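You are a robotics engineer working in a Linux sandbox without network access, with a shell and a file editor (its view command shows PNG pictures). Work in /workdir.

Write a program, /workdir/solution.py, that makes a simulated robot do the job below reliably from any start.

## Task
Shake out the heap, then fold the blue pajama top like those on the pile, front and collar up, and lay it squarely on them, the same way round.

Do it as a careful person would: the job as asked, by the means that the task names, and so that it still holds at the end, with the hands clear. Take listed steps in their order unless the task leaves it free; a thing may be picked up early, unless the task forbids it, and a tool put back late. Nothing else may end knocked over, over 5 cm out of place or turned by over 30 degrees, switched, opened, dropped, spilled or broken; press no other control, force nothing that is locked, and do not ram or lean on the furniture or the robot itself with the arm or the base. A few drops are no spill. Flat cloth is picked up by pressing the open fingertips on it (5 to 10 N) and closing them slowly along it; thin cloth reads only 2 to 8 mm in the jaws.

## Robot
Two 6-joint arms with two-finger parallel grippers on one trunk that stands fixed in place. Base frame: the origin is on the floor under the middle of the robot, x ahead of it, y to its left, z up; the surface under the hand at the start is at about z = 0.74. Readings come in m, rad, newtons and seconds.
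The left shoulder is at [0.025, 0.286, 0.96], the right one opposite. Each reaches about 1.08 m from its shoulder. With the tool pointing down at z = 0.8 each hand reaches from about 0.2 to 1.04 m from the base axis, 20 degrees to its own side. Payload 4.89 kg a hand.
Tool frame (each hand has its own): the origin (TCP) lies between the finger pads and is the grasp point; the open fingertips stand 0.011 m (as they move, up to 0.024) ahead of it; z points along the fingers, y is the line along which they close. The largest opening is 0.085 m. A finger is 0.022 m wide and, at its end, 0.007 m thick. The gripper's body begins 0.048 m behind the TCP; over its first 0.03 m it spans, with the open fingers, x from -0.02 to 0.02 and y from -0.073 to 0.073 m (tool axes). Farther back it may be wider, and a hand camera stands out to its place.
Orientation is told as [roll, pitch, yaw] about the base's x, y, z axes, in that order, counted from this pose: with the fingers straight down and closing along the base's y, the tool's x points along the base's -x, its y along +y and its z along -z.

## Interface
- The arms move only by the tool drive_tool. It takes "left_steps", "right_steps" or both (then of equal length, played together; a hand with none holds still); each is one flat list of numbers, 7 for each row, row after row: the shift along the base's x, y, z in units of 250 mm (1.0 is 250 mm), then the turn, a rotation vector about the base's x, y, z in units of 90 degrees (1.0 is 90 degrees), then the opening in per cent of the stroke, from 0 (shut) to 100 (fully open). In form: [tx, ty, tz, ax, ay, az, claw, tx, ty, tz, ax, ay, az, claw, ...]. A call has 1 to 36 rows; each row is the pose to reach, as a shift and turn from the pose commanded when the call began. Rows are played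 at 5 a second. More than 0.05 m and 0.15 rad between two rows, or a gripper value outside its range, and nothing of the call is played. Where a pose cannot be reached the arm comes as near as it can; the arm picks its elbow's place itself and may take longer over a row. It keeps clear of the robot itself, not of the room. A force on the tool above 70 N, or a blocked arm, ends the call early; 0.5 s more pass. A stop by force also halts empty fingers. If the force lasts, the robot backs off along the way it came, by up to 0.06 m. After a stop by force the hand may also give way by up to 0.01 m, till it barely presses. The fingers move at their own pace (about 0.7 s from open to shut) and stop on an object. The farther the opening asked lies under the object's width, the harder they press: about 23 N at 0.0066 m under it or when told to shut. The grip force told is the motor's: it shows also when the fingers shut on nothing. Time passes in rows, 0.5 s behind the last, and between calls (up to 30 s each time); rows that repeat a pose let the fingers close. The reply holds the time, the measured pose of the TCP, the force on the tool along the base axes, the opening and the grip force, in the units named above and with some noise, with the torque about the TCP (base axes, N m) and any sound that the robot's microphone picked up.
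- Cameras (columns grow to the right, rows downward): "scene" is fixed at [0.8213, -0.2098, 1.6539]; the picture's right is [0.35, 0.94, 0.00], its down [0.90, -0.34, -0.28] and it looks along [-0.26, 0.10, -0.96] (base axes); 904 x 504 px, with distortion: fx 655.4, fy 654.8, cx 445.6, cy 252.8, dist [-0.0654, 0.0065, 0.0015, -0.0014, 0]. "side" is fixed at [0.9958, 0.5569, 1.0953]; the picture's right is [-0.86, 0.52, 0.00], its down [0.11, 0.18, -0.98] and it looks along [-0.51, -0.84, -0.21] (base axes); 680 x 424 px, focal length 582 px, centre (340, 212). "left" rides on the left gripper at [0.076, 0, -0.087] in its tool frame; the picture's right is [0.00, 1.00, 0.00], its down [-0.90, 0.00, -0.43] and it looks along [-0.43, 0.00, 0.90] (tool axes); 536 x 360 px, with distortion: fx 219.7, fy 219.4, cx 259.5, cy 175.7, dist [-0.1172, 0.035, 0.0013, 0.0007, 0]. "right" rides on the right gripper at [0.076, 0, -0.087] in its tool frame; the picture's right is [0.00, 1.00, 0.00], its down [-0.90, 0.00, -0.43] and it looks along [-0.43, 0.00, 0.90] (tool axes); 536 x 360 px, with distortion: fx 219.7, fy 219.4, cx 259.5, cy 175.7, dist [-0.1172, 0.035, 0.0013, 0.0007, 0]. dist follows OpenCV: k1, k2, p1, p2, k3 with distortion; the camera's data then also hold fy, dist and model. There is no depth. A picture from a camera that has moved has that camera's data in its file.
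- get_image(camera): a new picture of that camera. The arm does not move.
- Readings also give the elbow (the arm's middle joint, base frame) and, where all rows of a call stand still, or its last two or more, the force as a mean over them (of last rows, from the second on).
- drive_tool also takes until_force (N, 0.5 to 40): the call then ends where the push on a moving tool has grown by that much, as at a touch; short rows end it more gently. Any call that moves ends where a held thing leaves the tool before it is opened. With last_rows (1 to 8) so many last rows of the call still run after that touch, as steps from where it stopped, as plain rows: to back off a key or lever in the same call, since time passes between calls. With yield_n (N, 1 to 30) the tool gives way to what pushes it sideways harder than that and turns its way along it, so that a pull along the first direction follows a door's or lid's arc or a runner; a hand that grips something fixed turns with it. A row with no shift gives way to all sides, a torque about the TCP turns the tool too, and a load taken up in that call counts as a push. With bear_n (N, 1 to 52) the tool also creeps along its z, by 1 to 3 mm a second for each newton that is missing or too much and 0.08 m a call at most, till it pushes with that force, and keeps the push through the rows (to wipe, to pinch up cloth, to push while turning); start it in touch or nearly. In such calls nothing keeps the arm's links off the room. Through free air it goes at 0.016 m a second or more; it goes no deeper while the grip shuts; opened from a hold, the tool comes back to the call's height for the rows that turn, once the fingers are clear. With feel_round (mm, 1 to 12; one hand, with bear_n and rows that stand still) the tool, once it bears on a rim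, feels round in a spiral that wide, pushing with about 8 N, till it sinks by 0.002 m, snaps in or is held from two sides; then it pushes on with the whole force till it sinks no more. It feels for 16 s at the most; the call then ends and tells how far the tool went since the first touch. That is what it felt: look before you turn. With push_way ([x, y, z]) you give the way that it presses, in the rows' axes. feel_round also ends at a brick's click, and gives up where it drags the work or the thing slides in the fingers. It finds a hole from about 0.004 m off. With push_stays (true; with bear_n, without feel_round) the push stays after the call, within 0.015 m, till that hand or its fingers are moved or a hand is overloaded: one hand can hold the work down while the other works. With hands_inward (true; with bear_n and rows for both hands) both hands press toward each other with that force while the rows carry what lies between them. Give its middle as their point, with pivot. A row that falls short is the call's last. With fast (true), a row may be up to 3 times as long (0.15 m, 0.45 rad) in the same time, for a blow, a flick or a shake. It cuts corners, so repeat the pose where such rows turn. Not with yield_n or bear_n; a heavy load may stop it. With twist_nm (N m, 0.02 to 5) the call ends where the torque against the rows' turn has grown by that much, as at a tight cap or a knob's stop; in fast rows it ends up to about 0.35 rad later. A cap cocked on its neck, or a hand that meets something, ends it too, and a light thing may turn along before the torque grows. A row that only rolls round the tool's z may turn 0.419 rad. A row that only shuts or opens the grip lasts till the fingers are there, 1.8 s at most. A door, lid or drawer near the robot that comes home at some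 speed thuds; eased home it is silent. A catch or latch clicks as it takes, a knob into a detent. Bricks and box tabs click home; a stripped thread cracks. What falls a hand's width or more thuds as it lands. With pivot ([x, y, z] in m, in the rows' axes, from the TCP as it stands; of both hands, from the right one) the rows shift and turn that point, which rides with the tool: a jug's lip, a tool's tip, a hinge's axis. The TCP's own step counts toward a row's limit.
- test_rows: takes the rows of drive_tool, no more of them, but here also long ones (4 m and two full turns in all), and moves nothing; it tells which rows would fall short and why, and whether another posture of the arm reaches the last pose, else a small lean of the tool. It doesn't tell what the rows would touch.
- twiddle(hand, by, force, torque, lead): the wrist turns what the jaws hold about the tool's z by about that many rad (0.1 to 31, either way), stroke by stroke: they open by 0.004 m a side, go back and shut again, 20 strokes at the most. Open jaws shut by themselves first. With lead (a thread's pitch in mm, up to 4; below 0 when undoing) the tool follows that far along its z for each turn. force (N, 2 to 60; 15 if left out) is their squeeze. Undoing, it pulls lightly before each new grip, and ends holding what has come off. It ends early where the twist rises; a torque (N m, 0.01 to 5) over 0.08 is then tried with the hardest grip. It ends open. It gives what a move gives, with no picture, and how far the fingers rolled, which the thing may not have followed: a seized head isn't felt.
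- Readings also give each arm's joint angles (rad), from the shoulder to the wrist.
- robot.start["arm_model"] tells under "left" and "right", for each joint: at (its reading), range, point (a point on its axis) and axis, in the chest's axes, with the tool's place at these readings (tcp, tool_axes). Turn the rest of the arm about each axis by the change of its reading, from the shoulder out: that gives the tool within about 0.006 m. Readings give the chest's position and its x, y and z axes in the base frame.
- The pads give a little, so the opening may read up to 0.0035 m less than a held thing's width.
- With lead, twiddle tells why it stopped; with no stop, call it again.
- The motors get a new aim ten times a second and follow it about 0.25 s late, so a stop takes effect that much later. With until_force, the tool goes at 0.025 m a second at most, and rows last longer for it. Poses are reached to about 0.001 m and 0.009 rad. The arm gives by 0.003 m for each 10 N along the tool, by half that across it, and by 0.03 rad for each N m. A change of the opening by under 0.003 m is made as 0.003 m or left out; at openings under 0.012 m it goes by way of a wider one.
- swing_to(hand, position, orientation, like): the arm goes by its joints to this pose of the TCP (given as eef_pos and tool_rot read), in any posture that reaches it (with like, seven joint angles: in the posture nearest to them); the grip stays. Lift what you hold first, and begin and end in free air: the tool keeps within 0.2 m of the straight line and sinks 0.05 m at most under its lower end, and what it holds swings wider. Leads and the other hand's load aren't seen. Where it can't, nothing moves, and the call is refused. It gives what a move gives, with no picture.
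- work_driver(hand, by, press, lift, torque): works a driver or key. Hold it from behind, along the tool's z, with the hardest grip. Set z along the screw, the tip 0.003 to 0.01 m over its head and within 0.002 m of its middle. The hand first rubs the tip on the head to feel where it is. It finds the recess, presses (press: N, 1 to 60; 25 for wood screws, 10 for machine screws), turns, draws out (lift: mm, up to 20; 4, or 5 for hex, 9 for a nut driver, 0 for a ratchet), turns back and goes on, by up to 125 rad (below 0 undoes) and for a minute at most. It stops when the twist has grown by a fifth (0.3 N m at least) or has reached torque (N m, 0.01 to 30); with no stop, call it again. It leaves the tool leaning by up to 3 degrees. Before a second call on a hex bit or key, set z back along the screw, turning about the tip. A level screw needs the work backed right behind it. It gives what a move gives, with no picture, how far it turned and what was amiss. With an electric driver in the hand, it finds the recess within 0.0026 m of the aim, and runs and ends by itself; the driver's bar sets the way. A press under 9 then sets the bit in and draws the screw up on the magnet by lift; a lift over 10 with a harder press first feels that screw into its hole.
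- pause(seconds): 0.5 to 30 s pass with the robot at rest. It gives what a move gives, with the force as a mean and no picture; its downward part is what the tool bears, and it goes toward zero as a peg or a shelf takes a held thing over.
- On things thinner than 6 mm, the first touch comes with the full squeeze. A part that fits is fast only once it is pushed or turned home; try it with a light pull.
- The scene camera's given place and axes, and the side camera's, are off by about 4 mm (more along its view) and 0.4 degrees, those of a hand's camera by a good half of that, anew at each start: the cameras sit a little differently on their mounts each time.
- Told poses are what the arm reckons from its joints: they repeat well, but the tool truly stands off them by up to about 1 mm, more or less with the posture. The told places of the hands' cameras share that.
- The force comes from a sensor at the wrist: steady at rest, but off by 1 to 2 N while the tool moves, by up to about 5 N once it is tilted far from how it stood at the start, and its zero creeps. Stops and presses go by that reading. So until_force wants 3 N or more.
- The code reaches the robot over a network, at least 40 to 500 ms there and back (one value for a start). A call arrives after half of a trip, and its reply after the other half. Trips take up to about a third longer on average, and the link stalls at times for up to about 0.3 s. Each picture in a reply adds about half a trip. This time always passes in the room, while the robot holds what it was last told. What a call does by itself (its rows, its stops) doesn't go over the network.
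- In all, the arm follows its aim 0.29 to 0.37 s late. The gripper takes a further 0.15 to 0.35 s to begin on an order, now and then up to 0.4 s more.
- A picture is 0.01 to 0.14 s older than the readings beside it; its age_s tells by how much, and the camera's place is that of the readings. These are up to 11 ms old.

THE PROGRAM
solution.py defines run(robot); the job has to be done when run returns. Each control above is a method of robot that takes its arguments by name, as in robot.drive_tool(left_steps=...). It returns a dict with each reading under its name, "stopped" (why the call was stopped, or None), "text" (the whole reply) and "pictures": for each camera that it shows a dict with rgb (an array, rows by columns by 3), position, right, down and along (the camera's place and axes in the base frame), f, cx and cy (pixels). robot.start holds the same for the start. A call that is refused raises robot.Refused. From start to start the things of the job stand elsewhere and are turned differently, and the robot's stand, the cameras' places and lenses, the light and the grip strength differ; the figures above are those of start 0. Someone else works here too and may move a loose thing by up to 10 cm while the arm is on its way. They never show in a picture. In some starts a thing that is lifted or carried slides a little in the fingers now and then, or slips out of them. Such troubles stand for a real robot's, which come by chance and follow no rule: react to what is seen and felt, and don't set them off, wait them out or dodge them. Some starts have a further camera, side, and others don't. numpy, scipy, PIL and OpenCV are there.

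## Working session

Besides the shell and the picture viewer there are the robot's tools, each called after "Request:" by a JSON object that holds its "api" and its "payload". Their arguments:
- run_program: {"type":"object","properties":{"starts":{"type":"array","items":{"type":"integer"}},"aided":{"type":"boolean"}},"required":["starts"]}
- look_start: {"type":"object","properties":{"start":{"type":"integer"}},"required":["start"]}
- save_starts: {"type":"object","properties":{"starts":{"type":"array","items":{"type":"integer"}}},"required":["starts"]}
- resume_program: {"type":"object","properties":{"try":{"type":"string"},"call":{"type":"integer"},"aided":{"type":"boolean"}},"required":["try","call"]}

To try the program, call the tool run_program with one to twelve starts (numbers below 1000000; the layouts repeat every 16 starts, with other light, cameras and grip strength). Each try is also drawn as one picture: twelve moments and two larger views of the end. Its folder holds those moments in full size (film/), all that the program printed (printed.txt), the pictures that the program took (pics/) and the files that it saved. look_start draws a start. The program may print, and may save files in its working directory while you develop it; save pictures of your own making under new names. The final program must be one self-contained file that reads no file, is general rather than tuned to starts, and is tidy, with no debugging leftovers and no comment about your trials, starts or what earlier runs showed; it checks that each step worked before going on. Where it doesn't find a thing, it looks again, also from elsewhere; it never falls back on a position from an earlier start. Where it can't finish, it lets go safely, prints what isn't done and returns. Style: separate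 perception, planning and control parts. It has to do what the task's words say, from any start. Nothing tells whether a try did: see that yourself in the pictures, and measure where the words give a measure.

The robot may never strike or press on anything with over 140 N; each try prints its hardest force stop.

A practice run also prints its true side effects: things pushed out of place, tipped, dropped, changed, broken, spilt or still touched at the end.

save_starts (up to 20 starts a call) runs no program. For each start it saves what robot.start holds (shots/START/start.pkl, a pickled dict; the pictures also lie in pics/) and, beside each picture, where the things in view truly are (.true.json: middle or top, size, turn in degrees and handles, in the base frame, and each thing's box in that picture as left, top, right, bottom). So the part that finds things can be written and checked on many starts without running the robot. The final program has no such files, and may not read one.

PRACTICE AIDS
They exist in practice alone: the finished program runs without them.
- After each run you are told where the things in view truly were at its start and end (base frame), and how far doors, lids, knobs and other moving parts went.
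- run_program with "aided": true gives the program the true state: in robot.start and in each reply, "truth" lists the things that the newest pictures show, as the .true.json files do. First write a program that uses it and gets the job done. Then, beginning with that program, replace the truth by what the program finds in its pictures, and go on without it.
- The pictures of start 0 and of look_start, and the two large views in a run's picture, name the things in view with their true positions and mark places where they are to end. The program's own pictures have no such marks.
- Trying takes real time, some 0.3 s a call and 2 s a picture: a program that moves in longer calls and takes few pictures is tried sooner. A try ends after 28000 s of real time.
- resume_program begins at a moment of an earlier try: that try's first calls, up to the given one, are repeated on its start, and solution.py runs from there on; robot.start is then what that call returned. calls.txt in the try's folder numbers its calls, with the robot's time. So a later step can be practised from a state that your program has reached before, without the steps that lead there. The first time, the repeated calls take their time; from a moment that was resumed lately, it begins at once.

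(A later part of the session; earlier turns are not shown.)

```bash
cd /workdir; cat new/c_measure.py new/d_plan.py
```

```text
def extents(values, places, stations):
    """The least and the greatest of the values at each station, or nan where there are none."""
    found = [values[np.abs(places - station) < GRID_STEP] for station in stations]
    return np.array([(v.min(), v.max()) if len(v) else (np.nan, np.nan) for v in found]).T


Collar = namedtuple("Collar", "along across skew misfit")
COLLAR_SPAN = np.arange(-0.072, 0.073, 0.004)
COLLAR_PROFILE = np.interp(np.abs(COLLAR_SPAN), [0.0, 0.03, 0.053, 0.08], [-0.013, -0.011, 0.0, -0.013])


def find_collar(along, across):
    """The middle of the neck's notch in the far end of an outline."""
    stations = np.arange(-40, 41) * 0.004
    far_end = np.nan_to_num(extents(along, across, stations)[1], nan=-1.0)
    collars = []
    for i in range(len(stations) - len(COLLAR_SPAN) + 1):
        rest = far_end[i:i + len(COLLAR_SPAN)] - COLLAR_PROFILE
        skew, level = np.polyfit(COLLAR_SPAN, rest, 1)
        misfit = np.std(rest - skew * COLLAR_SPAN) + (level < along.max() - 0.03)
        collars.append(Collar(level, stations[i] - COLLAR_SPAN[0], skew, misfit))
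    return min(collars, key=lambda c: c.misfit + 0.006 * abs(c.skew))


class Upright:
    """The top measured as lying with its collar away from the robot, from the middle of its hem."""

    def __init__(self, view, frame):
        self.view, self.frame = view, frame
        self.along, self.across = frame.local(view.points)
        self.collar = find_collar(self.along, self.across)
        self.length = self.collar.along
        self.motif = None if view.motif_centre is None else frame.local(view.motif_centre)

    def sides(self, start, end):
        """Stations between two distances from the hem, and the right and left edge at each."""
        stations = np.arange(start, max(end, start + 0.05), 0.01)
        return (stations, *np.nan_to_num(extents(self.across, self.along, stations)))

    def recentred(self, across, slope):
        hem = np.median(np.nan_to_num(extents(self.along, self.across, COLLAR_SPAN[::4] + across)[0]))
        origin = self.frame.point(hem, across + slope * hem)
        return Upright(self.view, Frame(origin, self.frame.heading + np.arctan(slope)))

    @classmethod
    def through_collar(cls, view):
        """Measured along the line from the middle of the lower body to the middle of the collar."""
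        top = cls(view, Frame([view.points[:, 0].min(), view.points[:, 1].mean()], 0.0))
        for _ in range(3):
            stations, right, left = top.sides(0.04, 0.2)
            middle = np.median(right + left) / 2
            slope = np.clip((top.collar.across - middle) / max(top.length - stations.mean(), 0.1), -0.2, 0.2)
            top = top.recentred(middle - slope * stations.mean(), slope)
        return top

    def between_sides(self):
        """Measured along the line halfway between its sides."""
        stations, right, left = self.sides(0.06, self.length - 0.06)
        slope, across = np.polyfit(stations, (right + left) / 2, 1)
        return self.recentred(across, slope)

    def followed(self, view, side):
        """Measured in a later view from the same line of the cloth, going by a side that kept its shape."""
        later = Upright(view, self.frame)
        before, after = (top.sides(0.04, self.length - 0.06) for top in (self, later))
        edge = 2 if side > 0 else 1
        slope, across = theilslopes(after[edge] - before[edge], before[0])[:2]
        return later.recentred(across, slope)

    def is_evident(self):
        collar = self.collar
        return (collar.misfit < 0.005 and abs(collar.skew) < 0.25 and abs(collar.across) < 0.025
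                and 0.41 < self.length < 0.5)

    def lie(self):
        outline = outline_corners(self.view.cloth)
        marks = [self.frame.point(along * (self.length / 0.465), across)
                 for along, across in LANDMARKS[:4] + [0.23, 0]]
        return Lie(1.0, [corner_near(outline, mark, 0.11) for mark in marks], self.motif is not None)


Box = namedtuple("Box", "frame length width")


def find_box(mask):
    """The rectangle round the largest patch of a mask, headed away from the robot, or None."""
    points = points_of(largest_patch(mask))
    if len(points) * GRID_STEP**2 < 0.02:
        return None
    centre, (length, width), degrees = cv2.minAreaRect(np.float32(points))
    quarters = round(degrees / 90)
    if quarters % 2:
        length, width = width, length
    return Box(Frame(centre, np.radians(degrees - 90 * quarters)), length, width)


def collar_is_at_far_end(view, box):
    """Whether no other side of a folded top shows clearly more seams than its far end."""
    level = np.log(view.image.sum(-1) + 20)
    seams = np.abs(cv2.GaussianBlur(level, (0, 0), 1.2) - cv2.GaussianBlur(level, (0, 0), 3))
    amounts = []
    for quarter, half in enumerate([box.length / 2, box.width / 2] * 2):
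        frame = Frame(box.frame.origin, box.frame.heading + quarter * np.pi / 2)
        cells = np.array([cell_of(frame.point(half - inset, across))
                          for inset in np.arange(0.03, 0.06, GRID_STEP) for across in COLLAR_SPAN / 2])
        amounts.append(seams[cells[:, 0], cells[:, 1]].mean())
    log('  seams', np.array(amounts) * 100)  #D
    return max(amounts) < 1.5 * amounts[0]


def outside_box(box, points):
    """How far points lie outside a box; below zero inside it."""
    along, across = np.abs(box.frame.local(points))
    return np.maximum(along - box.length / 2, across - box.width / 2)


def pink_beside(view, box, margin):
    """The area of the pile's top that shows more than a margin outside a box."""
    points = points_of(largest_patch(view.pink) & view.pink)
    return (outside_box(box, points) > margin).sum() * GRID_STEP**2


# A top that measures less from hem to collar has a roll in its hem or a pleat across it.
LEAST_LENGTH = 0.452


def flat_faults(top, lenience):
    """What keeps the top from being folded as it lies; lenience runs from 0 to 1."""
    if not top.is_evident():
        return ["it is not spread with the collar away from the robot"]
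    if top.motif is None:
        return ["its back is up"]
    _, right, left = top.sides(0.05, top.length - 0.07)
    log('  flat', top.frame.origin, top.frame.heading, 'collar', np.array(top.collar) * [1, 1, 1, 100], 'motif', top.motif, top.view.motif_area * 1e4, 'half', -right.max(), left.min())  #D
    faults = {
        "it lies out of place": abs(top.frame.heading) > 0.2 or abs(top.frame.origin[1]) > 0.07,
        "it is not open enough": top.view.area < 0.146 - 0.012 * lenience,
        "it is rucked up": top.length < LEAST_LENGTH - 0.006 * lenience,
        "a side is tucked in": min(-right.max(), left.min()) < 0.13 - 0.015 * lenience,
        "its chest is creased": top.view.motif_area < 0.003 - 0.0003 * lenience,
        "it is askew": max(abs(top.motif[1]) / 0.02, abs(top.collar.skew) / 0.12) > 1 + 0.4 * lenience,
    }
    return [fault for fault, found in faults.items() if found]


def strip_faults(strip, pile):
    """What is amiss with the top after its sides were folded under."""
    _, right, left = strip.sides(0.01, strip.length - 0.04)
    widths = (left - right)[3:-2]
    log('  strip', strip.frame.origin, strip.frame.heading, 'collar', np.array(strip.collar) * [1, 1, 1, 100], 'motif', strip.view.motif_area * 1e4, '\n   R', np.int32(right * 1000), '\n   L', np.int32(left * 1000))  #D
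    faults = {
        "the collar is not in the middle": not strip.is_evident(),
        "the chest is creased": strip.view.motif_area < 0.0026,
        "a side sticks out": max(-right.min(), left.max()) > pile.width / 2 + 0.022,
        "it is too narrow": widths.min() < pile.width - 0.042,
    }
    return [fault for fault, found in faults.items() if found]


def packet_faults(view, pile):
    """What is amiss with the folded top as it lies on the pile."""
    if view.area < 0.02 or (largest_patch(view.pink) & view.pink).sum() * GRID_STEP**2 > 0.008:
        return ["it is not on the pile"]
    along, across = pile.frame.local(view.points)
    collar = find_collar(along, across)
    near, far = np.nan_to_num(extents(along, across, np.arange(-0.07, 0.071, 0.004)))
    right, left = np.nan_to_num(extents(across, along, np.arange(-0.1, 0.101, 0.004)))
    edges = np.array([np.percentile(side, 75) for side in (far, -near, left, -right)])
    outermost = np.array([along.max(), -along.min(), across.max(), -across.min()])
    beyond = edges - np.repeat([pile.length, pile.width], 2) / 2 - EDGE_ROUNDING
    log('  packet beyond', beyond, 'sticks', outermost - edges, 'collar', np.array(collar) * [1, 1, 1, 100], 'motif', view.motif_area * 1e4, 'fill', view.area / edges[:2].sum() / edges[2:].sum(), '\n   R', np.int32(right * 1000)[::3], '\n   L', np.int32(left * 1000)[::3])  #D
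    faults = {
        "its edges miss the pile's": np.abs(beyond).max() > 0.021 or pink_beside(view, pile, 0.018) > 0.0005,
        "its size is not the pile's": np.abs(beyond.reshape(2, 2).sum(1)).max() > 0.023,
        "something sticks out": (outermost - edges).max() > 0.015,
        "it is not square": view.area < 0.85 * edges[:2].sum() * edges[2:].sum(),
        "the collar is not in the middle": collar.misfit > 0.007 or abs(collar.across) > 0.03,
        "the front is not smooth": view.motif_area < 0.0027,
    }
    return [fault for fault, found in faults.items() if found]


# ======================================================================================
# Planning
# ======================================================================================

# Where a hand is to be; None leaves that part as it is. The opening is in metres.
Aim = namedtuple("Aim", "position rotation opening", defaults=(None, None, None))
# Aims by hand, and the longest step of a row on the way there. With no aims it is a short halt.
Waypoint = namedtuple("Waypoint", "aims step", defaults=(0.11,))
HALT = Waypoint({})
# A pinch; inward is the heading from there into the cloth.
Grip = namedtuple("Grip", "point yaw tilt opening inward cost", defaults=(0.0, 0.0))
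# Two pinches, and how the top is then spread and laid down. A hand moving toward the robot
# leaves the rest of the top beyond the held edge; moving away, it leaves it on the near side.
# The slant is the angle by which the left hand is held above the right.
Lay = namedtuple("Lay", "name grips depth widest toward end_x slant")

SHOULDER = {hand: np.array([0.06, 0.42 * SIDE[hand], 0.96]) for hand in HANDS}
# How far from the shoulder the wrist can go, and the fingertips when they lean outward.
REACH, FARTHEST = 0.795, 1.055
DOWN = np.array([0.0, 0.0, -1.0])
# The outermost points of the gripper's body and of its camera, in the tool's frame.
HAND_BULK = ([[x, y, -0.048] for x in (-0.02, 0.02) for y in (-0.073, 0.073)]
             + [[0.095, y, -0.075] for y in (-0.02, 0.02)])


def bearing(hand, point):
    return angle_of(np.asarray(point)[:2] - SHOULDER[hand][:2])


def easy_yaw(hand, point):
    return bearing(hand, point) + 0.2 * SIDE[hand]


def stretch(hand, position, axis):
    """How far upper arm and forearm must span for the fingers to point along an axis there."""
    wrist = position - 0.242 * axis - SHOULDER[hand]
    radius = np.sqrt(max(wrist[0]**2 + wrist[1]**2 - 0.134**2, 1e-6))
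    plane = direction(angle_of(wrist) + SIDE[hand] * np.arctan2(0.134, radius))
    return distance([radius, wrist[2]], 0.1 * unit([-axis[2], axis[:2] @ plane]))


def tipped(angle, toward):
    """The turn that swings downward fingers by an angle toward a heading."""
    return Rotation.from_rotvec(angle * np.array([np.sin(toward), -np.cos(toward), 0]))


def facing(yaw, tilt=0.0):
    return tipped(tilt, yaw) * Rotation.from_euler("z", yaw)


def leaned(hand, position, rotation, least=0.0, most=1.5, reach=REACH):
    """A rotation tipped away from the shoulder just enough to reach a position."""
    for angle in np.arange(least, most, 0.05):
        result = tipped(angle, bearing(hand, position)) * rotation
        if stretch(hand, position, result.apply(DOWN)) < reach:
            break
    return result


def aim_at(hand, point, z, rotation, opening=None, least=0.0):
    position = np.r_[point, z]
    return Aim(position, leaned(hand, position, rotation, least), opening)


def tips_over(point, z, rotation, opening):
    """The TCP's place that puts the fingertips over a point and the hand's lowest part at z."""
    ahead = np.sqrt(0.0571**2 - (opening / 2 - 0.005)**2) - 0.032
    axes = rotation.as_matrix() * [-1, 1, -1]
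    tips = [[x, y * (opening / 2 + 0.007), ahead] for x in (-0.011, 0.011) for y in (-1, 1)]
    return np.r_[point - ahead * axes[:2, 2], z - min(np.array(tips + HAND_BULK) @ axes[2])]


def viewpoint(x, y, z=1.17):
    return Aim(np.array([x, y, z]), facing(0.0, 0.15), OPEN)


def can_pinch(hand, point, yaw, tilt):
    axis = np.r_[np.sin(tilt) * direction(yaw), -np.cos(tilt)]
    return all(stretch(hand, np.r_[point, TABLE_Z + dz] - 0.023 * axis, axis) < REACH for dz in (0, 0.07))


def plan_grip(hand, point, closing, inward, opening, slack):
    """The pinch within reach that closes most nearly along a line, or None."""
    easy = easy_yaw(hand, point)
    options = []
    for miss in np.arange(-slack, slack + 0.01, 0.15):
        for quarter in (-np.pi / 2, np.pi / 2):
            twist = wrap(angle_of(closing) + quarter + miss - easy)
            if abs(twist) < 2.3:
                options += [(1.5 * abs(miss) + abs(tilt) + 0.1 * abs(twist), easy + twist, tilt)
                            for tilt in np.arange(-0.65, 0.66, 0.05)]
    return next((Grip(point, yaw, tilt, opening, angle_of(inward), cost)
                 for cost, yaw, tilt in sorted(options) if can_pinch(hand, point, yaw, tilt)), None)


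def tip_grip(hand, tip):
    return plan_grip(hand, tip.point + 0.018 * tip.inward, left_of(tip.inward), tip.inward, 0.035, 1.5)


def hem_grip(hand, corner, other):
    """One finger beside the hem's corner and one on the hem, so that the corner stays flat."""
    inward = unit(other.point - corner.point)
    upward = left_of(inward) * np.sign(left_of(inward) @ (corner.inward + other.inward))
    return plan_grip(hand, corner.point + 0.018 * inward + 0.012 * upward, inward, inward, 0.04, 0.9)


def arms_keep_clear(points):
    """Whether the farther hand's arm passes the nearer hand with room to spare."""
    near, far = sorted(HANDS, key=lambda hand: points[hand][0])
    y_of_arm = SHOULDER[far][1] + np.tan(bearing(far, points[far])) * (points[near][0] - SHOULDER[far][0])
    return distance(*points.values()) > 0.22 and SIDE[far] * (y_of_arm - points[near][1]) > 0.065


def pinch_path(grips, z, slowly):
    """Down on the cloth, then shut while the fingertips stay at that height."""
    path = []
    for above, share in [(0.07, 1), (0.015, 1), (0.003, 1), (0, 1), *[(0, 0.66), (0, 0.33)] * slowly, (0, 0)]:
        aims = {}
        for hand, grip in grips.items():
            rotation, opening = facing(grip.yaw, grip.tilt), grip.opening * share
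< truncated lines 304-327 >
...viewpoint(self.edge + 0.03, 0.45 * SIDE[hand], 1.1)

    def admits(self, tip):
        return (tip is not None and tip.point[0] + 0.012 * tip.inward[0] > self.edge - 0.005
                and outside_box(self.pile, tip.point) > 0.035)

    def first_grip(self, view, variant):
        """A hand, and its pinch on one of the tips that stand out farthest."""
        centre = view.points.mean(0)
        options = [(distance(tip.point, centre) - 0.03 * grip.cost, hand, grip)
                   for tip in sharp_tips(outline_corners(view.cloth)) if self.admits(tip)
                   for hand in HANDS for grip in [tip_grip(hand, tip)] if grip]
        options = sorted(options, key=lambda option: -option[0])[:4]
        return options[variant % len(options)][1:] if options else None

    def trail_path(self, hand, start, yaw, end_height):
        """One hand lifts the top clear, shakes it, and trails it out toward its own side."""
        x, side, rotation = self.edge + 0.19, SIDE[hand], facing(np.clip(yaw, -0.8, 0.8))
        high = aim_at(hand, [x, -0.17 * side], 1.35, rotation, least=0.8)
        return [Waypoint({hand: Aim(start + [0, 0, 0.1]), OTHER[hand]: self.aside(OTHER[hand])}),
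                Waypoint({hand: high}),
                *shake_path({hand: high}, {hand: Aim(high.position - [0, 0, 0.14])}, 2),
                Waypoint({hand: aim_at(hand, [x, 0.38 * side], TABLE_Z + end_height, rotation),
                          OTHER[hand]: viewpoint(self.edge + 0.07, -0.22 * side, 1.1)}, 0.08)]

    def trailing_tip(self, view, holder, swerve):
        """The end of the trail; with a swerve, its nearer or farther corner."""
        point = view.points[np.argmax(view.points @ [swerve, -SIDE[holder]])]
        around = view.points[np.linalg.norm(view.points - point, axis=1) < 0.05]
        return Corner(point, unit(around.mean(0) - point), 0.0)

    def lay(self, name, grips, toward=True, slant=0.0):
        depth, widest, end_x = {
            "hem": (0.46, 0.33, max(self.edge + 0.005, 0.55)),
            "side": (0.42, 0.45, self.edge + 0.063 if toward else min(self.edge + 0.42, 0.955)),
            "sleeves": (0.37, 0.52, self.edge + 0.43),
            "tips": (0.45, 0.57, self.edge + 0.05),
        }[name]
        return Lay(name, grips, depth, widest, toward, end_x, slant)

    def grips_on(self, left, right, on_hem=False):
        if not (self.admits(left) and self.admits(right)):
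            return None
        if not arms_keep_clear({"left": left.point, "right": right.point}):
            return None
        grips = {hand: hem_grip(hand, corner, other) if on_hem else tip_grip(hand, corner)
                 for hand, corner, other in [("left", left, right), ("right", right, left)]}
        return grips if all(grips.values()) else None

    def lay_by_corners(self, lie, avoided):
        """The lay that leads soonest to the top lying front up with its hem toward the robot."""
        corners = lie.corners if lie.front_up else lie.corners[::-1]
        # Name, corners of the left and the right hand, toward or away, slant, and the lays to follow.
        # Held by one side, the top is slanted so that its hem hangs straight down.
        choices = [("hem", 3, 0, True, 0.0, 0.0),
                   ("sleeves", 2, 1, False, 0.0, 1.0), ("sleeves", 1, 2, False, 0.0, 2.2),
                   ("side", 0, 1, True, -0.32, 1.3), ("side", 2, 3, True, 0.32, 1.3),
                   ("side", 1, 0, False, 0.32, 1.4), ("side", 3, 2, False, -0.32, 1.4)]
        for hem, sleeve in (corners[0::2], corners[3::-2]):
            if hem and sleeve and distance(hem.point, sleeve.point) < 0.04:
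                choices = [("tips", 3, 0, True, 0.0, 0.0), ("tips", 0, 3, True, 0.0, 0.0)]
        options = []
        for name, i, j, toward, slant, cost in choices:
            left, right = corners[i], corners[j]
            grips = self.grips_on(left, right, name == "hem")
            if grips and distance(left.point, right.point) > (0.3 if name == "sleeves" else 0.25):
                rolls_hem = name == "hem" and left_of(left.point - right.point) @ (left.inward + right.inward) > 0
                cost += 2.0 * rolls_hem + 2.0 * (name == avoided) + 0.2 * sum(g.cost for g in grips.values())
                options.append((cost, self.lay(name, grips, toward, slant)))
        return min(options, key=lambda option: option[0])[1] if options else None

    def lay_by_tips(self, view):
        """A lay by two tips that lie far apart, one of them well away from the robot."""
        tips = sharp_tips(outline_corners(view.cloth))
        pairs = sorted(((a, b) for a in tips for b in tips if a is not b),
                       key=lambda p: -distance(p[0].point, p[1].point) - 0.7 * abs(p[0].point[0] - p[1].point[0]))
        grips = next(filter(None, (self.grips_on(*pair) for pair in pairs[:10])), None)
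        return grips and self.lay("tips", grips)


class Spreader:
    """The paths of two hands that hold the top up between them, shake it and lay it out."""

    def __init__(self, lay, edge):
        self.lay, self.edge = lay, edge
        self.height = TABLE_Z + lay.depth + 0.05
        self.centre = np.array([edge + 0.24, 0.12 * lay.slant])
        self.yaws = {hand: np.clip(grip.yaw + wrap(-SIDE[hand] * np.pi / 2 - grip.inward), -1.9, 1.9)
                     for hand, grip in lay.grips.items()}

    def aims(self, centre, z, span, turn=0.0, raised=1.0):
        """The hands a span apart, turned about the vertical, and with a share of the lay's slant."""
        aims, slant = {}, raised * self.lay.slant
        for hand in HANDS:
            half = SIDE[hand] * span / 2
            point = centre + half * np.cos(slant) * left_of(direction(turn))
            easy = easy_yaw(hand, point)
            rotation = facing(np.clip(self.yaws[hand] + turn, easy - 2.5, easy + 2.5))
            aims[hand] = aim_at(hand, point, z + half * np.sin(slant), rotation)
        return aims

    def lift_path(self, positions, span):
        left, right = (positions[hand][:2] for hand in HANDS)
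        turn, start = wrap(angle_of(left - right) - np.pi / 2), (left + right) / 2
        path = [Waypoint({hand: Aim(positions[hand] + [0, 0, 0.05]) for hand in HANDS})]
        for share in np.linspace(0, 1, int(abs(turn) / 0.5) + 2)[1:]:
            z = TABLE_Z + 0.08 + (self.height - TABLE_Z - 0.08) * share**0.5
            path.append(Waypoint(self.aims(start + (self.centre - start) * share, z,
                                           min(span, distance(left, right)), turn * (1 - share), share)))
        return path + [Waypoint(self.aims(self.centre, self.height, span))]

    def tauten_path(self):
        return [Waypoint(self.aims(self.centre, self.height, self.lay.widest), 0.03)]

    def lay_path(self, span):
        lay, y = self.lay, self.centre[1]
        jerked = self.aims(self.centre + [0.03, 0], self.height + 0.12, span)
        still = {hand: Aim(aim.position, jerked[hand].rotation)
                 for hand, aim in self.aims(self.centre, self.height, span).items()}
        path = [Waypoint(still), *shake_path(still, jerked, 1 if lay.name == "hem" else 2)]
        rest = TABLE_Z + (0.002 if lay.name == "hem" else 0.012)
        turn = 0.35 * lay.slant * (1 if lay.toward else -1)
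        down = {hand: Aim(tips_over(aim.position[:2], rest, aim.rotation, 0.04), aim.rotation)
                for hand, aim in self.aims([lay.end_x, y], TABLE_Z + 0.02, span, turn, 0.0).items()}
        if lay.toward:
            far = 1.02 - 0.06 * abs(lay.slant)
            path += [Waypoint(self.aims([far, y], self.height - 0.02, span), 0.09),
                     Waypoint(self.aims([lay.end_x + 0.05, y], TABLE_Z + 0.07, span, turn, 0.25), 0.065),
                     Waypoint(down, 0.035)]
        else:
            path += [Waypoint(self.aims([self.edge - 0.035, y], self.height, span), 0.07), HALT,
                     Waypoint(down, 0.065)]
        return path + release_path(0.045)


def side_grips(top, side, pile):
    """Pinches at shoulder and hem on the line where a side is to fold, or None if one is out of reach."""
    offset = pile.width / 2 - 0.006
    hem, shoulder = extents(top.along, side * top.across, [offset])[:, 0]
    grips = {}
    for hand, places in zip(HANDS[::side], (shoulder - np.array([0.028, 0.036, 0.044]), [hem + 0.026])):
        points = [top.frame.point(along, side * offset) for along in places]
        grips[hand] = next((Grip(point, top.frame.heading, tilt, 0.036)
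                            for point in points for tilt in np.arange(0, 0.66, 0.05)
                            if can_pinch(hand, point, top.frame.heading, tilt)), None)
    return grips if all(grips.values()) else None


def side_fold_path(top, side, grips):
    """The path that lays a side under the body.

    The hands draw the fold line up and inward until the flap hangs free, then bring it back out
    over the flap, and a little farther, which draws front and flap smooth.
    """
    frame, outward = top.frame, side * top.across
    far, near = HANDS[::side]
    folds = {hand: side * frame.local(grip.point)[1] for hand, grip in grips.items()}
    flap = {far: np.clip(outward.max() - folds[far] + 0.01, 0.075, 0.14),
            near: np.clip(outward[top.along < 0.18].max() - folds[near] + 0.012, 0.06, 0.09)}
    path = []
    # Outward and up in metres, the same in flap widths, the share of the roll, and the pull apart.
    for out, up, flaps_out, flaps_up, roll, pull in [
            (0, 0.03, 0, 0, 0, 0.003), (0, 0.02, -0.3, 0.6, 0, 0.006), *[(-0.02, 0.025, -1, 1, 0.5, 0.006)] * 5,
            (0, 0, -0.9, 0.75, 0.7, 0.006), (-0.01, 0.025, 0, 0, 1, 0.006), (0.022, 0.015, 0, 0, 1, 0.004),
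            (0.032, 0.004, 0, 0, 1, 0)]:
        points = {hand: grip.point + (pull if hand == far else -pull) * frame.along
                  + side * (out + flaps_out * flap[hand]) * frame.across for hand, grip in grips.items()}
        retreat = 1.15 * max(0, distance(points[far], SHOULDER[far][:2]) - FARTHEST) * frame.along
        aims = {}
        for hand, grip in grips.items():
            point, z = points[hand] - retreat, TABLE_Z + up + flaps_up * flap[hand]
            rotation = (tipped(roll * (0.6 if hand == far else 0.35), angle_of(-side * frame.across))
                        * facing(grip.yaw, grip.tilt))
            rotation = leaned(hand, tips_over(point, z, rotation, 0.02), rotation)
            aims[hand] = Aim(tips_over(point, z, rotation, 0.0 if up > 0.01 else 0.02), rotation)
        path.append(Waypoint(aims, 0.04))
    away = {hand: Aim(aim.position + np.r_[0.015 * side * frame.across, 0.05]) for hand, aim in aims.items()}
    return path + [HALT, *release_path(0.024), Waypoint(away)]


def plan_halving(strip, pile, pile_top):
    """Pinches at the strip's middle, and the path that hangs it in half and lays it on the pile.

    The fingers slant inward while they carry it, so that the hanging ends do not flare. These meet
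    the pile's far edge first and the hands come down toward the robot, which leaves the collar half
    on top.
    """
    half = pile.length + 2 * EDGE_ROUNDING
    middle = strip.length - half
    _, right, left = strip.sides(middle - 0.02, middle + 0.03)
    across = {"left": np.median(left) - 0.023, "right": np.median(right) + 0.023}
    grips = {hand: Grip(strip.frame.point(middle, across[hand]), strip.frame.heading - SIDE[hand] * np.pi / 2,
                        0.1, 0.08) for hand in HANDS}

    def at(frame, along, z, pitch, step):
        aims = {}
        for hand in HANDS:
            rotation = tipped(pitch, frame.heading) * facing(frame.heading - SIDE[hand] * np.pi / 2, 0.41)
            aims[hand] = aim_at(hand, frame.point(along, across[hand] + 0.01 * SIDE[hand]), z, rotation)
        return Waypoint(aims, step)

    near = 0.012 - half / 2
    return grips, [
        at(strip.frame, middle, TABLE_Z + 0.12, 0.0, 0.04),
        at(strip.frame, middle, pile_top + half + 0.04, 0.0, 0.05), HALT,
        at(pile.frame, half / 2 + 0.02, pile_top + half + 0.015, 0.6, 0.045), *[HALT] * 6,
        at(pile.frame, near + 0.04, pile_top + 0.055, 0.9, 0.03),
        at(pile.frame, near, pile_top + 0.033, 1.1, 0.02), HALT, HALT,
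        *release_path(0.03),
        at(pile.frame, near - 0.045, pile_top + 0.045, 1.1, 0.02),
        at(pile.frame, near - 0.05, pile_top + 0.14, 0.5, 0.11)]


# Quarter turns from the pile's heading to the way it is pushed, how far, and how much it turns.
Push = namedtuple("Push", "quarters travel turn")
TIGHTEST_ARC = 0.3


def plan_push(pile, goal, tolerance):
    """The next push toward a goal, or None when the pile is there.

    The pile turns while it goes sideways. It is pushed outward before that and drawn in after it,
    which keeps it away from the table's edge.
    """
    frame = pile.frame
    shift = goal.origin - frame.origin
    most = abs(shift @ left_of(direction((frame.heading + goal.heading) / 2))) / TIGHTEST_ARC
    turn = np.clip(goal.heading - frame.heading, -most, most)
    chord = left_of(direction(frame.heading + turn / 2))
    ahead, sideways = np.linalg.solve(np.column_stack([frame.along, chord]), shift)
    if ahead > tolerance:
        return Push(0, ahead, 0.0)
    sideways = np.linalg.solve(np.column_stack([direction(frame.heading + turn), chord]), shift)[1]
    if abs(sideways) > tolerance:
        return Push(np.sign(sideways), abs(sideways), turn)
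    return Push(2, -ahead, 0.0) if ahead < -tolerance else None


def push_paths(pile, push):
    """The way to the pile's side, the way down there, and the push with the open fingers."""
    half = (pile.width if push.quarters % 2 else pile.length) / 2 + EDGE_ROUNDING + 0.013
    start = pile.frame.heading + push.quarters * np.pi / 2
    from_beyond = push.quarters == 2
    low = 0.01 if from_beyond else 0.004

    def at(share, back, above, step=0.11):
        way = start + push.turn * share
        centre = pile.frame.origin + push.travel * share * direction((start + way) / 2)
        point = centre - (half + back) * direction(way)
        rotation = facing(pile.frame.heading) if from_beyond else facing(way, 0.1)
        rotation = leaned("right", tips_over(point, TABLE_Z + above, rotation, OPEN), rotation)
        return Waypoint({"right": Aim(tips_over(point, TABLE_Z + above, rotation, OPEN), rotation, OPEN)}, step)

    shares = np.linspace(0, 1, int(push.travel / 0.025) + 2)
    return ([at(0, 0.028, 0.14), at(0, 0.028, 0.06)],
            [at(0, 0.028, low, 0.02)],
            [at(0, 0.014, low), *[at(share, 0, low) for share in shares], HALT, at(1, 0.02, low)])


def station_beside(strip, pile, edge):
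    """Where both hands reach the pile, just right of the strip."""
    y = min(-0.245, strip.view.points[:, 1].min() - 0.145)
    x = pile.frame.origin[0] - np.tan(pile.frame.heading / 2) * (y - pile.frame.origin[1])
    return Frame([min(max(x, edge + 0.17), 0.72 + 0.6 * (y + 0.245)), y], 0.0)
```

```bash
cd /workdir; sed -n 112,150p new/d_plan.py; cat new/e_control.py
```

```text
def pinch_path(grips, z, slowly):
    """Down on the cloth, then shut while the fingertips stay at that height."""
    path = []
    for above, share in [(0.07, 1), (0.015, 1), (0.003, 1), (0, 1), *[(0, 0.66), (0, 0.33)] * slowly, (0, 0)]:
        aims = {}
        for hand, grip in grips.items():
            rotation, opening = facing(grip.yaw, grip.tilt), grip.opening * share
            aims[hand] = Aim(tips_over(grip.point, z - 0.0015 + above, rotation, opening), rotation, opening)
        path.append(Waypoint(aims))
    return path


def release_path(opening, hands=HANDS):
    return [Waypoint({hand: Aim(opening=opening) for hand in hands}), HALT]


def shake_path(still, jerked, times):
    return [Waypoint(jerked, 0.145), HALT, Waypoint(still, 0.145), HALT] * times


class Workplace:
    """The free stretch of table straight ahead of the robot, and the motions that open the top there."""

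    def __init__(self, edge, pile):
        self.edge, self.pile = edge, pile

    def viewpoints(self):
        return {hand: viewpoint(self.edge + 0.09, 0.13 * SIDE[hand]) for hand in HANDS}

    def aside(self, hand):
        return viewpoint(self.edge + 0.03, 0.45 * SIDE[hand], 1.1)

    def admits(self, tip):
        return (tip is not None and tip.point[0] + 0.012 * tip.inward[0] > self.edge - 0.005
                and outside_box(self.pile, tip.point) > 0.035)

    def first_grip(self, view, variant):
# ======================================================================================
# Control
# ======================================================================================


class Arms:
    """Plays waypoints on the two arms and keeps track of what they were last told."""

    def __init__(self, robot):
        self.robot, self.reading = robot, robot.start
        self.aims = {hand: self.measured(hand, min(self.gap(hand), OPEN)) for hand in HANDS}
        self.calls = 0  #D
        self.truth = None  #D

    def measured(self, hand, opening):
        return Aim(np.array(self.reading[hand + "_eef_pos"], float),
                   Rotation.from_euler("xyz", self.reading[hand + "_tool_rot"]), opening)

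    def position(self, hand):
        return self.aims[hand].position

    def gap(self, hand):
        return self.reading[hand + "_finger_gap"]

    def holds(self, hand):
        return self.aims[hand].opening == 0 and self.gap(hand) > 0.0012

    def rows(self, path, most_turn):
        """For each hand that moves, its aim in every row."""
        now = {hand: self.aims[hand] for hand in HANDS if any(hand in waypoint.aims for waypoint in path)}
        rows = {hand: [] for hand in now}
        for waypoint in path:
            goals = {hand: Aim(*(old if new is None else new for old, new in zip(aim, waypoint.aims.get(hand, aim))))
                     for hand, aim in now.items()}
            turns = {hand: (goals[hand].rotation * aim.rotation.inv()).as_rotvec() for hand, aim in now.items()}
            count = 1 + int(max(max(distance(goals[hand].position, aim.position) / waypoint.step,
                                    np.linalg.norm(turns[hand]) / most_turn) for hand, aim in now.items()))
            for hand, aim in now.items():
                for share in np.arange(1, count) / count:
                    position = aim.position + share * (goals[hand].position - aim.position)
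                    rotation = Rotation.from_rotvec(share * turns[hand]) * aim.rotation
                    rows[hand].append(Aim(position, leaned(hand, position, rotation, most=0.16, reach=0.808),
                                          aim.opening + share * (goals[hand].opening - aim.opening)))
                rows[hand].append(goals[hand])
            now = goals
        return rows

    def steps(self, hand, rows):
        start = self.aims[hand]
        return [float(value) for row in rows for value in (
            *(row.position - start.position) / 0.25,
            *(row.rotation * start.rotation.inv()).as_rotvec() / (np.pi / 2),
            np.clip(row.opening / OPEN * 100, 0, 100))]

    def play(self, rows, **options):
        """Returns why the rows were not played to their end, or None."""
        for first in range(0, max(map(len, rows.values())), 36):
            part = {hand: aims[first:first + 36] for hand, aims in rows.items()}
            try:
                self.reading = self.robot.drive_tool(
                    **{hand + "_steps": self.steps(hand, aims) for hand, aims in part.items()}, **options)
            except self.robot.Refused as refusal:
                log('  REFUSED', refusal)  #D
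                return str(refusal)
            self.calls += 1  #D
            short = any(distance(aims[-1].position, self.reading[hand + "_eef_pos"]) > 0.02
                        for hand, aims in part.items())
            if short or self.reading["stopped"]:
                log('  stop', self.reading['stopped'] or self.reading['text'][:400].replace('\n', ' / '), *[(h, np.round(a[-1].position, 3).tolist(), self.reading[h + '_eef_pos']) for h, a in part.items()])  #D
                for hand in part:
                    gap = self.gap(hand)
                    self.aims[hand] = self.measured(hand, 0.0 if gap < 0.018 else min(gap, OPEN))
                return self.reading["stopped"] or "an arm fell short"
            self.aims.update({hand: aims[-1] for hand, aims in part.items()})
        return None

    def move(self, path):
        trouble = self.play(self.rows(path, 0.29), fast=True)
        if trouble:
            raise Mishap(trouble)

    def feel(self, path, force):
        """Moves slowly until the force grows by so much, and tells whether it did."""
        trouble = self.play(self.rows(path, 0.07), until_force=force)
        if trouble and "as much as was asked" not in trouble:
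            raise Mishap(trouble)
        return bool(trouble)

    def pinch(self, grips, z=TABLE_Z, before=(), slowly=False):
        log('  pinch', *[(h, np.round(np.r_[g.point, g.yaw, g.tilt], 3).tolist()) for h, g in grips.items()])  #D
        self.move([*before, *pinch_path(grips, z, slowly)])
        self.show('pinched')  #D
        if not all(self.holds(hand) for hand in grips):
            raise Mishap("a pinch came up empty")

    def go_free(self, aims):
        """Takes empty hands up from the table and to their aims; singly, if they hinder each other."""
        for attempt in range(4):
            for hands in [list(aims)] if attempt < 2 else [[hand] for hand in aims]:
                rise = {hand: Aim(np.r_[self.position(hand)[:2], max(self.position(hand)[2], TABLE_Z + 0.14)])
                        for hand in hands}
                path = [Waypoint(rise), Waypoint({hand: aims[hand] for hand in hands})]
                if self.play(self.rows(path, 0.29), fast=True) and attempt >= 2:
                    self.swing(hands[0], aims[hands[0]])
            errors = {hand: distance(aim.position, self.reading[hand + "_eef_pos"]) for hand, aim in aims.items()}
            if max(errors.values()) < 0.02:
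                for hand, error in errors.items():
                    if error > 0.0015:
                        log('  drift', hand, error)  #D
                        self.aims[hand] = self.measured(hand, aims[hand].opening)
                return
        raise Unfinished("an arm is blocked")

    def swing(self, hand, aim):
        if self.position(hand)[2] < TABLE_Z + 0.12:
            return
        try:
            self.reading = self.robot.swing_to(
                hand=hand, position=aim.position.tolist(), orientation=aim.rotation.as_euler("xyz").tolist(),
                like=list(self.robot.start[hand + "_joint angles"]))
        except self.robot.Refused:
            return
        self.calls += 1  #D
        self.aims[hand] = self.measured(hand, self.aims[hand].opening)

    def pictures(self, hands):
        self.calls += len(hands)  #D
        replies = [self.robot.get_image(camera=hand) for hand in hands]  #D
        self.truth = {t['name']: t for r in replies for t in r.get('truth') or []}  #D
        return [reply["pictures"][hand] for reply, hand in zip(replies, hands)]  #D
        return [self.robot.get_image(camera=hand)["pictures"][hand] for hand in hands]
#D
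    def show(self, tag):  #D
        L = self.reading  #D
        log(' ', tag, '#%d t=%.0f' % (self.calls, L['time']), *['%s p%s F%s gap %.4f|' % (h[0], L[h + '_eef_pos'], L[h + '_wrist_force'], self.gap(h)) for h in HANDS])  #D


class Job:
    """The steps of the job, each checked in a new picture before the next."""

    def __init__(self, robot):
        self.arms = Arms(robot)
        self.fitter = ShapeFitter()
        self.place = None
        self.pile_top = TABLE_Z + 0.04
        self.pile_home = None
        self.pile_is_away = False
        self.hangs = 0
        self.undone = [NOT_FOLDED]
        self.count = 0  #D

    def dump(self, tag, view, marks=(), centre=None):  #D
        self.count += 1  #D
        T = self.arms.truth or {}  #D
        t = T.get('blue pajama top')  #D
        log('v%02d' % self.count, tag, '#%d t=%.0f cpu %.0f' % (self.arms.calls, self.arms.reading['time'], time.process_time()), 'area', view.area, t and (t['own_corners'], t['neck'], t['lies_open'], t['top_z']) or '', *([(n[7:11], v['centre'], v['yaw']) for n, v in T.items() if 'folded' in n] if centre is not None else []))  #D
        im = np.clip(view.image, 0, 255).astype(np.uint8)  #D
        for p in getattr(view, 'polys', ()): cv2.polylines(im, [cell_of(p)[:, ::-1].astype(np.int32)], True, (0, 255, 0), 1)  #D
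        for p, s in (list(zip(t['own_corners'] + [t['neck']], 'HHSSN')) if t and centre is None else []) + list(marks):  #D
            c = cell_of(p[:2]); cv2.circle(im, (int(c[1]), int(c[0])), 2, (255, 0, 0), -1); cv2.putText(im, s, (int(c[1]) + 3, int(c[0])), 0, 0.4, (255, 255, 0), 1)  #D
        c = cell_of([0.8, -0.03] if centre is None else centre)  #D
        cv2.imwrite('v%02d_%s.png' % (self.count, tag), cv2.getRectSubPix(im, (420, 340), (float(c[1]), float(c[0])))[:, :, ::-1])  #D
#D
    # ---- Looking ----

    def look(self, aims, z=TABLE_Z + 0.005):
        self.arms.go_free(aims)
        return TopView(self.arms.pictures(list(aims)), z)

    def search(self, found, what, first=None):
        """Looks from one pair of places after another until a view shows what is sought."""
        places = [{"left": viewpoint(x, left, z), "right": viewpoint(x, right, z)}
                  for x, left, right, z in [(0.58, 0.25, -0.35, 1.17), (0.68, 0.0, -0.55, 1.22),
                                            (0.55, 0.45, -0.1, 1.25)]]
        for aims in ([first] if first else []) + places:
            view = self.look(aims)
            if found(view):
                return view
        raise Unfinished(what + " was not found")

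    def survey(self):
        return self.search(lambda view: view.area > 0.012, "the blue top", self.place.viewpoints())

    def look_down_on(self, point, z):
        return self.look({"right": aim_at("right", point - [0.08, 0], 1.06, facing(0.0), OPEN)}, z)

    def find_pile(self, expected, loaded=False):
        """Measures the pile from straight above; with the top on it, by the top."""
        def box_in(view):
            return find_box(view.cloth if loaded else view.pink)

        for _ in range(4):
            view = self.look_down_on(expected, self.pile_top + (0.012 if loaded else -EDGE_ROUNDING))
            box = box_in(view) or box_in(self.search(box_in, "the pile"))
            if distance(box.frame.origin, expected) < 0.06:
                self.dump('pile', view, centre=box.frame.origin)  #D
                log('  box', box.frame.origin, box.frame.heading, box.length, box.width)  #D
                return box, view
            expected = box.frame.origin
        raise Unfinished("the pile was not found")

    def locate_pile(self, expected, loaded=False):
        self.place.pile = self.place.pile._replace(frame=self.find_pile(expected, loaded)[0].frame)

    def get_bearings(self):
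        """Finds the heap, the table's edge and the pile, and feels how high the pile is."""
        view = self.search(lambda v: v.area > 0.012 and find_box(v.pink) and find_table_edge(v),
                           "the heap, the pile or the table's edge")
        self.dump('start', view)  #D
        edge, centre = find_table_edge(view), find_box(view.pink).frame.origin
        self.arms.go_free({"right": Aim(np.r_[centre, TABLE_Z + 0.11], facing(0.0), OPEN)})
        if self.arms.feel([Waypoint({"right": Aim(np.r_[centre, TABLE_Z + 0.025])}, 0.02)], 4):
            self.pile_top = self.arms.position("right")[2] - 0.01
        log('edge', edge, 'pile top', self.pile_top)  #D
        pile, view = self.find_pile(centre)
        if not collar_is_at_far_end(view, pile):
            raise Unfinished("the pile's collars do not point away from the robot")
        self.place = Workplace(edge, pile)

    # ---- Sliding the pile ----

    def slide_pile(self, goal, tolerance, loaded=False):
        for _ in range(7):
            pile = self.place.pile
            push = plan_push(pile, goal, tolerance)
            if push is None:
                return
            log('push', *push, 'goal', goal.origin, goal.heading)  #D
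            if not self.pile_is_away:
                self.pile_home, self.pile_is_away = pile.frame, True
            approach, descent, stroke = push_paths(pile, push)
            expected = pile.frame.origin
            try:
                self.arms.move([Waypoint({"left": self.place.aside("left"), **approach[0].aims}), *approach[1:]])
                if self.arms.feel(descent, 6):
                    raise Mishap("the fingers came down on something")
                expected = expected + push.travel * direction(
                    pile.frame.heading + push.quarters * np.pi / 2 + push.turn / 2)
                self.arms.move(stroke)
            except Mishap as mishap:
                print("Pushing the pile was cut short:", mishap)
            self.locate_pile(expected, loaded)
        raise Mishap("the pile does not slide where it should")

    def make_room(self):
        """Slides the pile out of the workplace if it stands in it."""
        pile = self.place.pile
        leftmost = max(pile.frame.point(end * pile.length / 2, pile.width / 2)[1] for end in (-1, 1))
        if leftmost > -0.31:
            self.slide_pile(Frame(pile.frame.point(0, -0.35 - leftmost), pile.frame.heading), 0.03)

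    def return_pile(self, loaded):
        if self.pile_is_away:
            self.slide_pile(self.pile_home, 0.02, loaded)
            self.pile_is_away = False

    # ---- Shaking out ----

    def let_go(self):
        """Lowers whatever is still held onto the workplace and opens both hands."""
        holders = [hand for hand in HANDS if self.arms.holds(hand) and self.arms.position(hand)[2] > TABLE_Z + 0.1]
        try:
            if holders:
                free = {hand: self.place.aside(hand) for hand in HANDS if hand not in holders}
                points = {hand: [self.place.edge + 0.22, 0.08 + 0.12 * SIDE[hand]] for hand in holders}
                yaws = {hand: np.clip(self.arms.aims[hand].rotation.as_euler("xyz")[2], -1.6, 1.6)
                        for hand in holders}
                self.arms.move([Waypoint(free), *[
                    Waypoint({hand: aim_at(hand, points[hand], TABLE_Z + above, facing(yaws[hand]))
                              for hand in holders}) for above in (0.42, 0.08)]])
        except Mishap as mishap:
            print("Lowering the top was cut short:", mishap)
        self.arms.play(self.arms.rows(release_path(0.05), 0.29), fast=True)

    def hang_from_corners(self, view):
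        """Hangs the top from its lowest point in turn, until the hands hold two opposite corners."""
        arms, place = self.arms, self.place
        choice = place.first_grip(view, self.hangs)
        self.hangs += 1
        if choice is None:
            raise Unfinished("no part of the top can be pinched")
        hand, grip = choice
        arms.pinch({hand: grip}, before=[Waypoint({OTHER[hand]: place.aside(OTHER[hand])})])
        for turn in range(5):
            other = OTHER[hand]
            arms.move([*release_path(0.045, [other]),
                       *place.trail_path(hand, arms.position(hand), grip.yaw, 0.18 if turn else 0.12)])
            view = TopView(arms.pictures([other]), TABLE_Z + 0.005)
            if view.area < 0.01 or not arms.holds(hand):
                raise Mishap("the top slipped out of the hand")
            chord = distance(arms.position(hand), np.r_[place.trailing_tip(view, hand, 0).point, TABLE_Z + 0.02])
            opposite = chord > (0.445 if turn else 0.47) or turn == 4
            tip = place.trailing_tip(view, hand, 0 if opposite or not turn else 0.9 * (-1)**(turn + self.hangs))
            held, grip = grip, tip_grip(other, tip)
            self.dump('trail', view, [(tip.point, 'x')])  #D
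            log('  chord', chord)  #D
            if grip is None or not place.admits(tip):
                raise Mishap("the end of the top is out of reach")
            arms.pinch({other: grip})
            if opposite:
                held = held._replace(yaw=np.clip(held.yaw, -0.8, 0.8), inward=-SIDE[hand] * np.pi / 2)
                self.spread(place.lay("tips", {hand: held, other: grip}), chord - 0.03)
                return
            hand = other

    def spread(self, lay, span):
        """With both hands holding: lifts the top, draws it taut, shakes it and lays it out."""
        arms, spreader = self.arms, Spreader(lay, self.place.edge)
        arms.move(spreader.lift_path({hand: arms.position(hand) for hand in HANDS}, span))
        arms.feel(spreader.tauten_path(), 3)
        arms.show('taut')  #D
        if not all(arms.holds(hand) for hand in HANDS):
            raise Mishap("the top slipped out of a hand")
        arms.move(spreader.lay_path(min(distance(*map(arms.position, HANDS)) - 0.014, 0.52)))

    def choose_lay(self, view, top, history):
        """The next lay, given the names of those since the last hang; None to hang the top again."""
        if view.area < 0.06 or len(history) > 6:
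            return None
        lie = top.lie() if history[-1:] == ["hem"] and top.is_evident() else self.fitter.fit(view)
        log('  lie', lie.match, lie.front_up, [c and np.round(c.point, 2).tolist() for c in lie.corners])  #D
        if lie.match < min(0.72 + 0.035 * len(history), 0.86):
            return None
        avoided = history[-1] if history else None
        if avoided == "hem" and history[-2:] != ["hem", "hem"] and top.length > LEAST_LENGTH:
            hem = lie.corners[::3]
            if all(hem) and distance(hem[0].point, hem[1].point) > 0.3:
                avoided = None
        lay = self.place.lay_by_corners(lie, avoided)
        if lay is None or history[-2:] == [lay.name] * 2:
            return None if history.count("tips") > 1 else self.place.lay_by_tips(view)
        return lay

    def shake_out(self):
        """Works the top until it lies flat, front up, with its hem toward the robot."""
        history, hem_lays = None, 0
        while self.arms.reading["time"] < TIME_ALLOWED:
            view = self.survey()
            if pink_beside(TopView(view.pictures, self.pile_top), self.place.pile, 0.03) > 0.004:
                log('  PILE MOVED')  #D
                self.locate_pile(self.place.pile.frame.origin)
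            top = Upright.through_collar(view)
            faults = flat_faults(top, min(hem_lays / 4, 1))
            if not faults and all(side_grips(top, side, self.place.pile) for side in (1, -1)):
                self.dump('flat', view)  #D
                return top
            try:
                if self.lies_on_pile(view):
                    self.take_off_pile(view)
                    continue
                lay = None if history is None else self.choose_lay(view, top, history)
                self.dump('open', view, [(g.point, h[0]) for h, g in lay.grips.items()] if lay else [])  #D
                log('  ->', (lay.name, lay.toward) if lay else 'hang', faults)  #D
                if lay is None:
                    self.make_room()
                    history = []
                    self.hang_from_corners(view)
                else:
                    history.append(lay.name)
                    hem_lays += lay.name == "hem"
                    self.arms.pinch(lay.grips)
                    self.spread(lay, min(distance(*(g.point for g in lay.grips.values())) - 0.03, 0.42))
            except Mishap as mishap:
                log('  MISHAP', mishap)  #D
                print("Shaking out was cut short:", mishap)
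                self.let_go()
        raise Unfinished("it did not come to lie flat in many attempts")

    def lies_on_pile(self, view):
        return (outside_box(self.place.pile, view.points) < -0.03).sum() * GRID_STEP**2 > 0.003

    def take_off_pile(self, view):
        """Lifts the top off the pile and puts it down in the workplace."""
        pile = self.place.pile
        points = TopView(view.pictures, self.pile_top + 0.01).points
        point = points[np.argmin(outside_box(pile, points))]
        grip = plan_grip("right", point, pile.frame.across, pile.frame.along, 0.05, 1.5)
        if grip is None:
            raise Unfinished("the top lies out of reach on the pile")
        self.arms.pinch({"right": grip}, self.pile_top + 0.004, [Waypoint({"left": self.place.aside("left")})],
                        slowly=True)
        self.arms.move([Waypoint({"right": aim_at("right", point, self.pile_top + 0.45, facing(grip.yaw))}, 0.07)])
        self.let_go()
        self.locate_pile(pile.frame.origin)

    # ---- Folding ----

    def fold_sides(self, top):
        """Folds each side under, and again if it still sticks out."""
        for side in (1, -1):
            for _ in range(3):
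                grips = side_grips(top, side, self.place.pile)
                if grips is None:
                    raise Mishap("the shoulder is out of reach")
                self.arms.pinch(grips, slowly=True)
                self.arms.move(side_fold_path(top, side, grips))
                top = top.followed(self.survey(), -side)
                self.dump('side', top.view, [(g.point, h[0]) for h, g in grips.items()])  #D
                log('  edge', np.int32(top.sides(0.01, top.length - 0.04)[2 if side > 0 else 1] * 1000), 'collar', np.array(top.collar))  #D
                if not top.is_evident():
                    raise Mishap("the top came out of shape")
                if (side * top.across).max() < self.place.pile.width / 2 + 0.022:
                    break
        return top

    def check_strip(self, top):
        strip = top.between_sides()
        faults = strip_faults(strip, self.place.pile)
        if faults:
            raise Mishap(", ".join(faults))
        return strip

    def lay_on_pile(self, strip):
        """Halves the strip and lays it on the pile; returns what is amiss with the result."""
        self.locate_pile(self.place.pile.frame.origin)
        self.slide_pile(station_beside(strip, self.place.pile, self.place.edge), 0.025)
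        view = self.survey()
        self.dump('strip', view)  #D
        strip, pile = self.check_strip(Upright.through_collar(view)), self.place.pile
        grips, path = plan_halving(strip, pile, self.pile_top)
        self.arms.pinch(grips, slowly=True)
        self.arms.move(path)
        self.arms.go_free({"left": self.place.aside("left")})
        view = self.look_down_on(pile.frame.origin, self.pile_top + 0.012)
        self.dump('laid', view, centre=pile.frame.origin)  #D
        return packet_faults(view, pile)

    def do(self):
        self.get_bearings()
        while True:
            try:
                strip = self.check_strip(self.fold_sides(self.shake_out()))
                self.undone = self.lay_on_pile(strip)
                log('RESULT', self.undone)  #D
                if not self.undone or self.arms.reading["time"] > TIME_ALLOWED - TIME_FOR_A_FOLD:
                    return
                print("The top will be folded again:", ", ".join(self.undone))
                self.undone = [NOT_FOLDED]
            except Mishap as mishap:
                log('  MISHAP', mishap)  #D
                print("Folding was cut short:", mishap)
                self.let_go()

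    def tidy_up(self):
        """Leaves the pile where it stood, and the hands empty and clear."""
        if self.place is None:
            return
        if any(self.arms.holds(hand) for hand in HANDS):
            self.let_go()
        if self.pile_is_away:
            view = self.look_down_on(self.place.pile.frame.origin, self.pile_top + 0.012)
            self.return_pile(self.lies_on_pile(view))
        self.arms.go_free({hand: self.place.aside(hand) for hand in HANDS})


def run(robot):
    job = Job(robot)
    for stage in (job.do, job.tidy_up):
        try:
            stage()
        except (Mishap, Unfinished) as trouble:
            job.undone.append(str(trouble))
    if job.pile_is_away:
        job.undone.append("the pile is not back in its place")
    log('END', job.undone, job.arms.reading['time'])  #D
    print("Not done: " + "; ".join(job.undone) if job.undone else "The top lies folded on the pile.")
```

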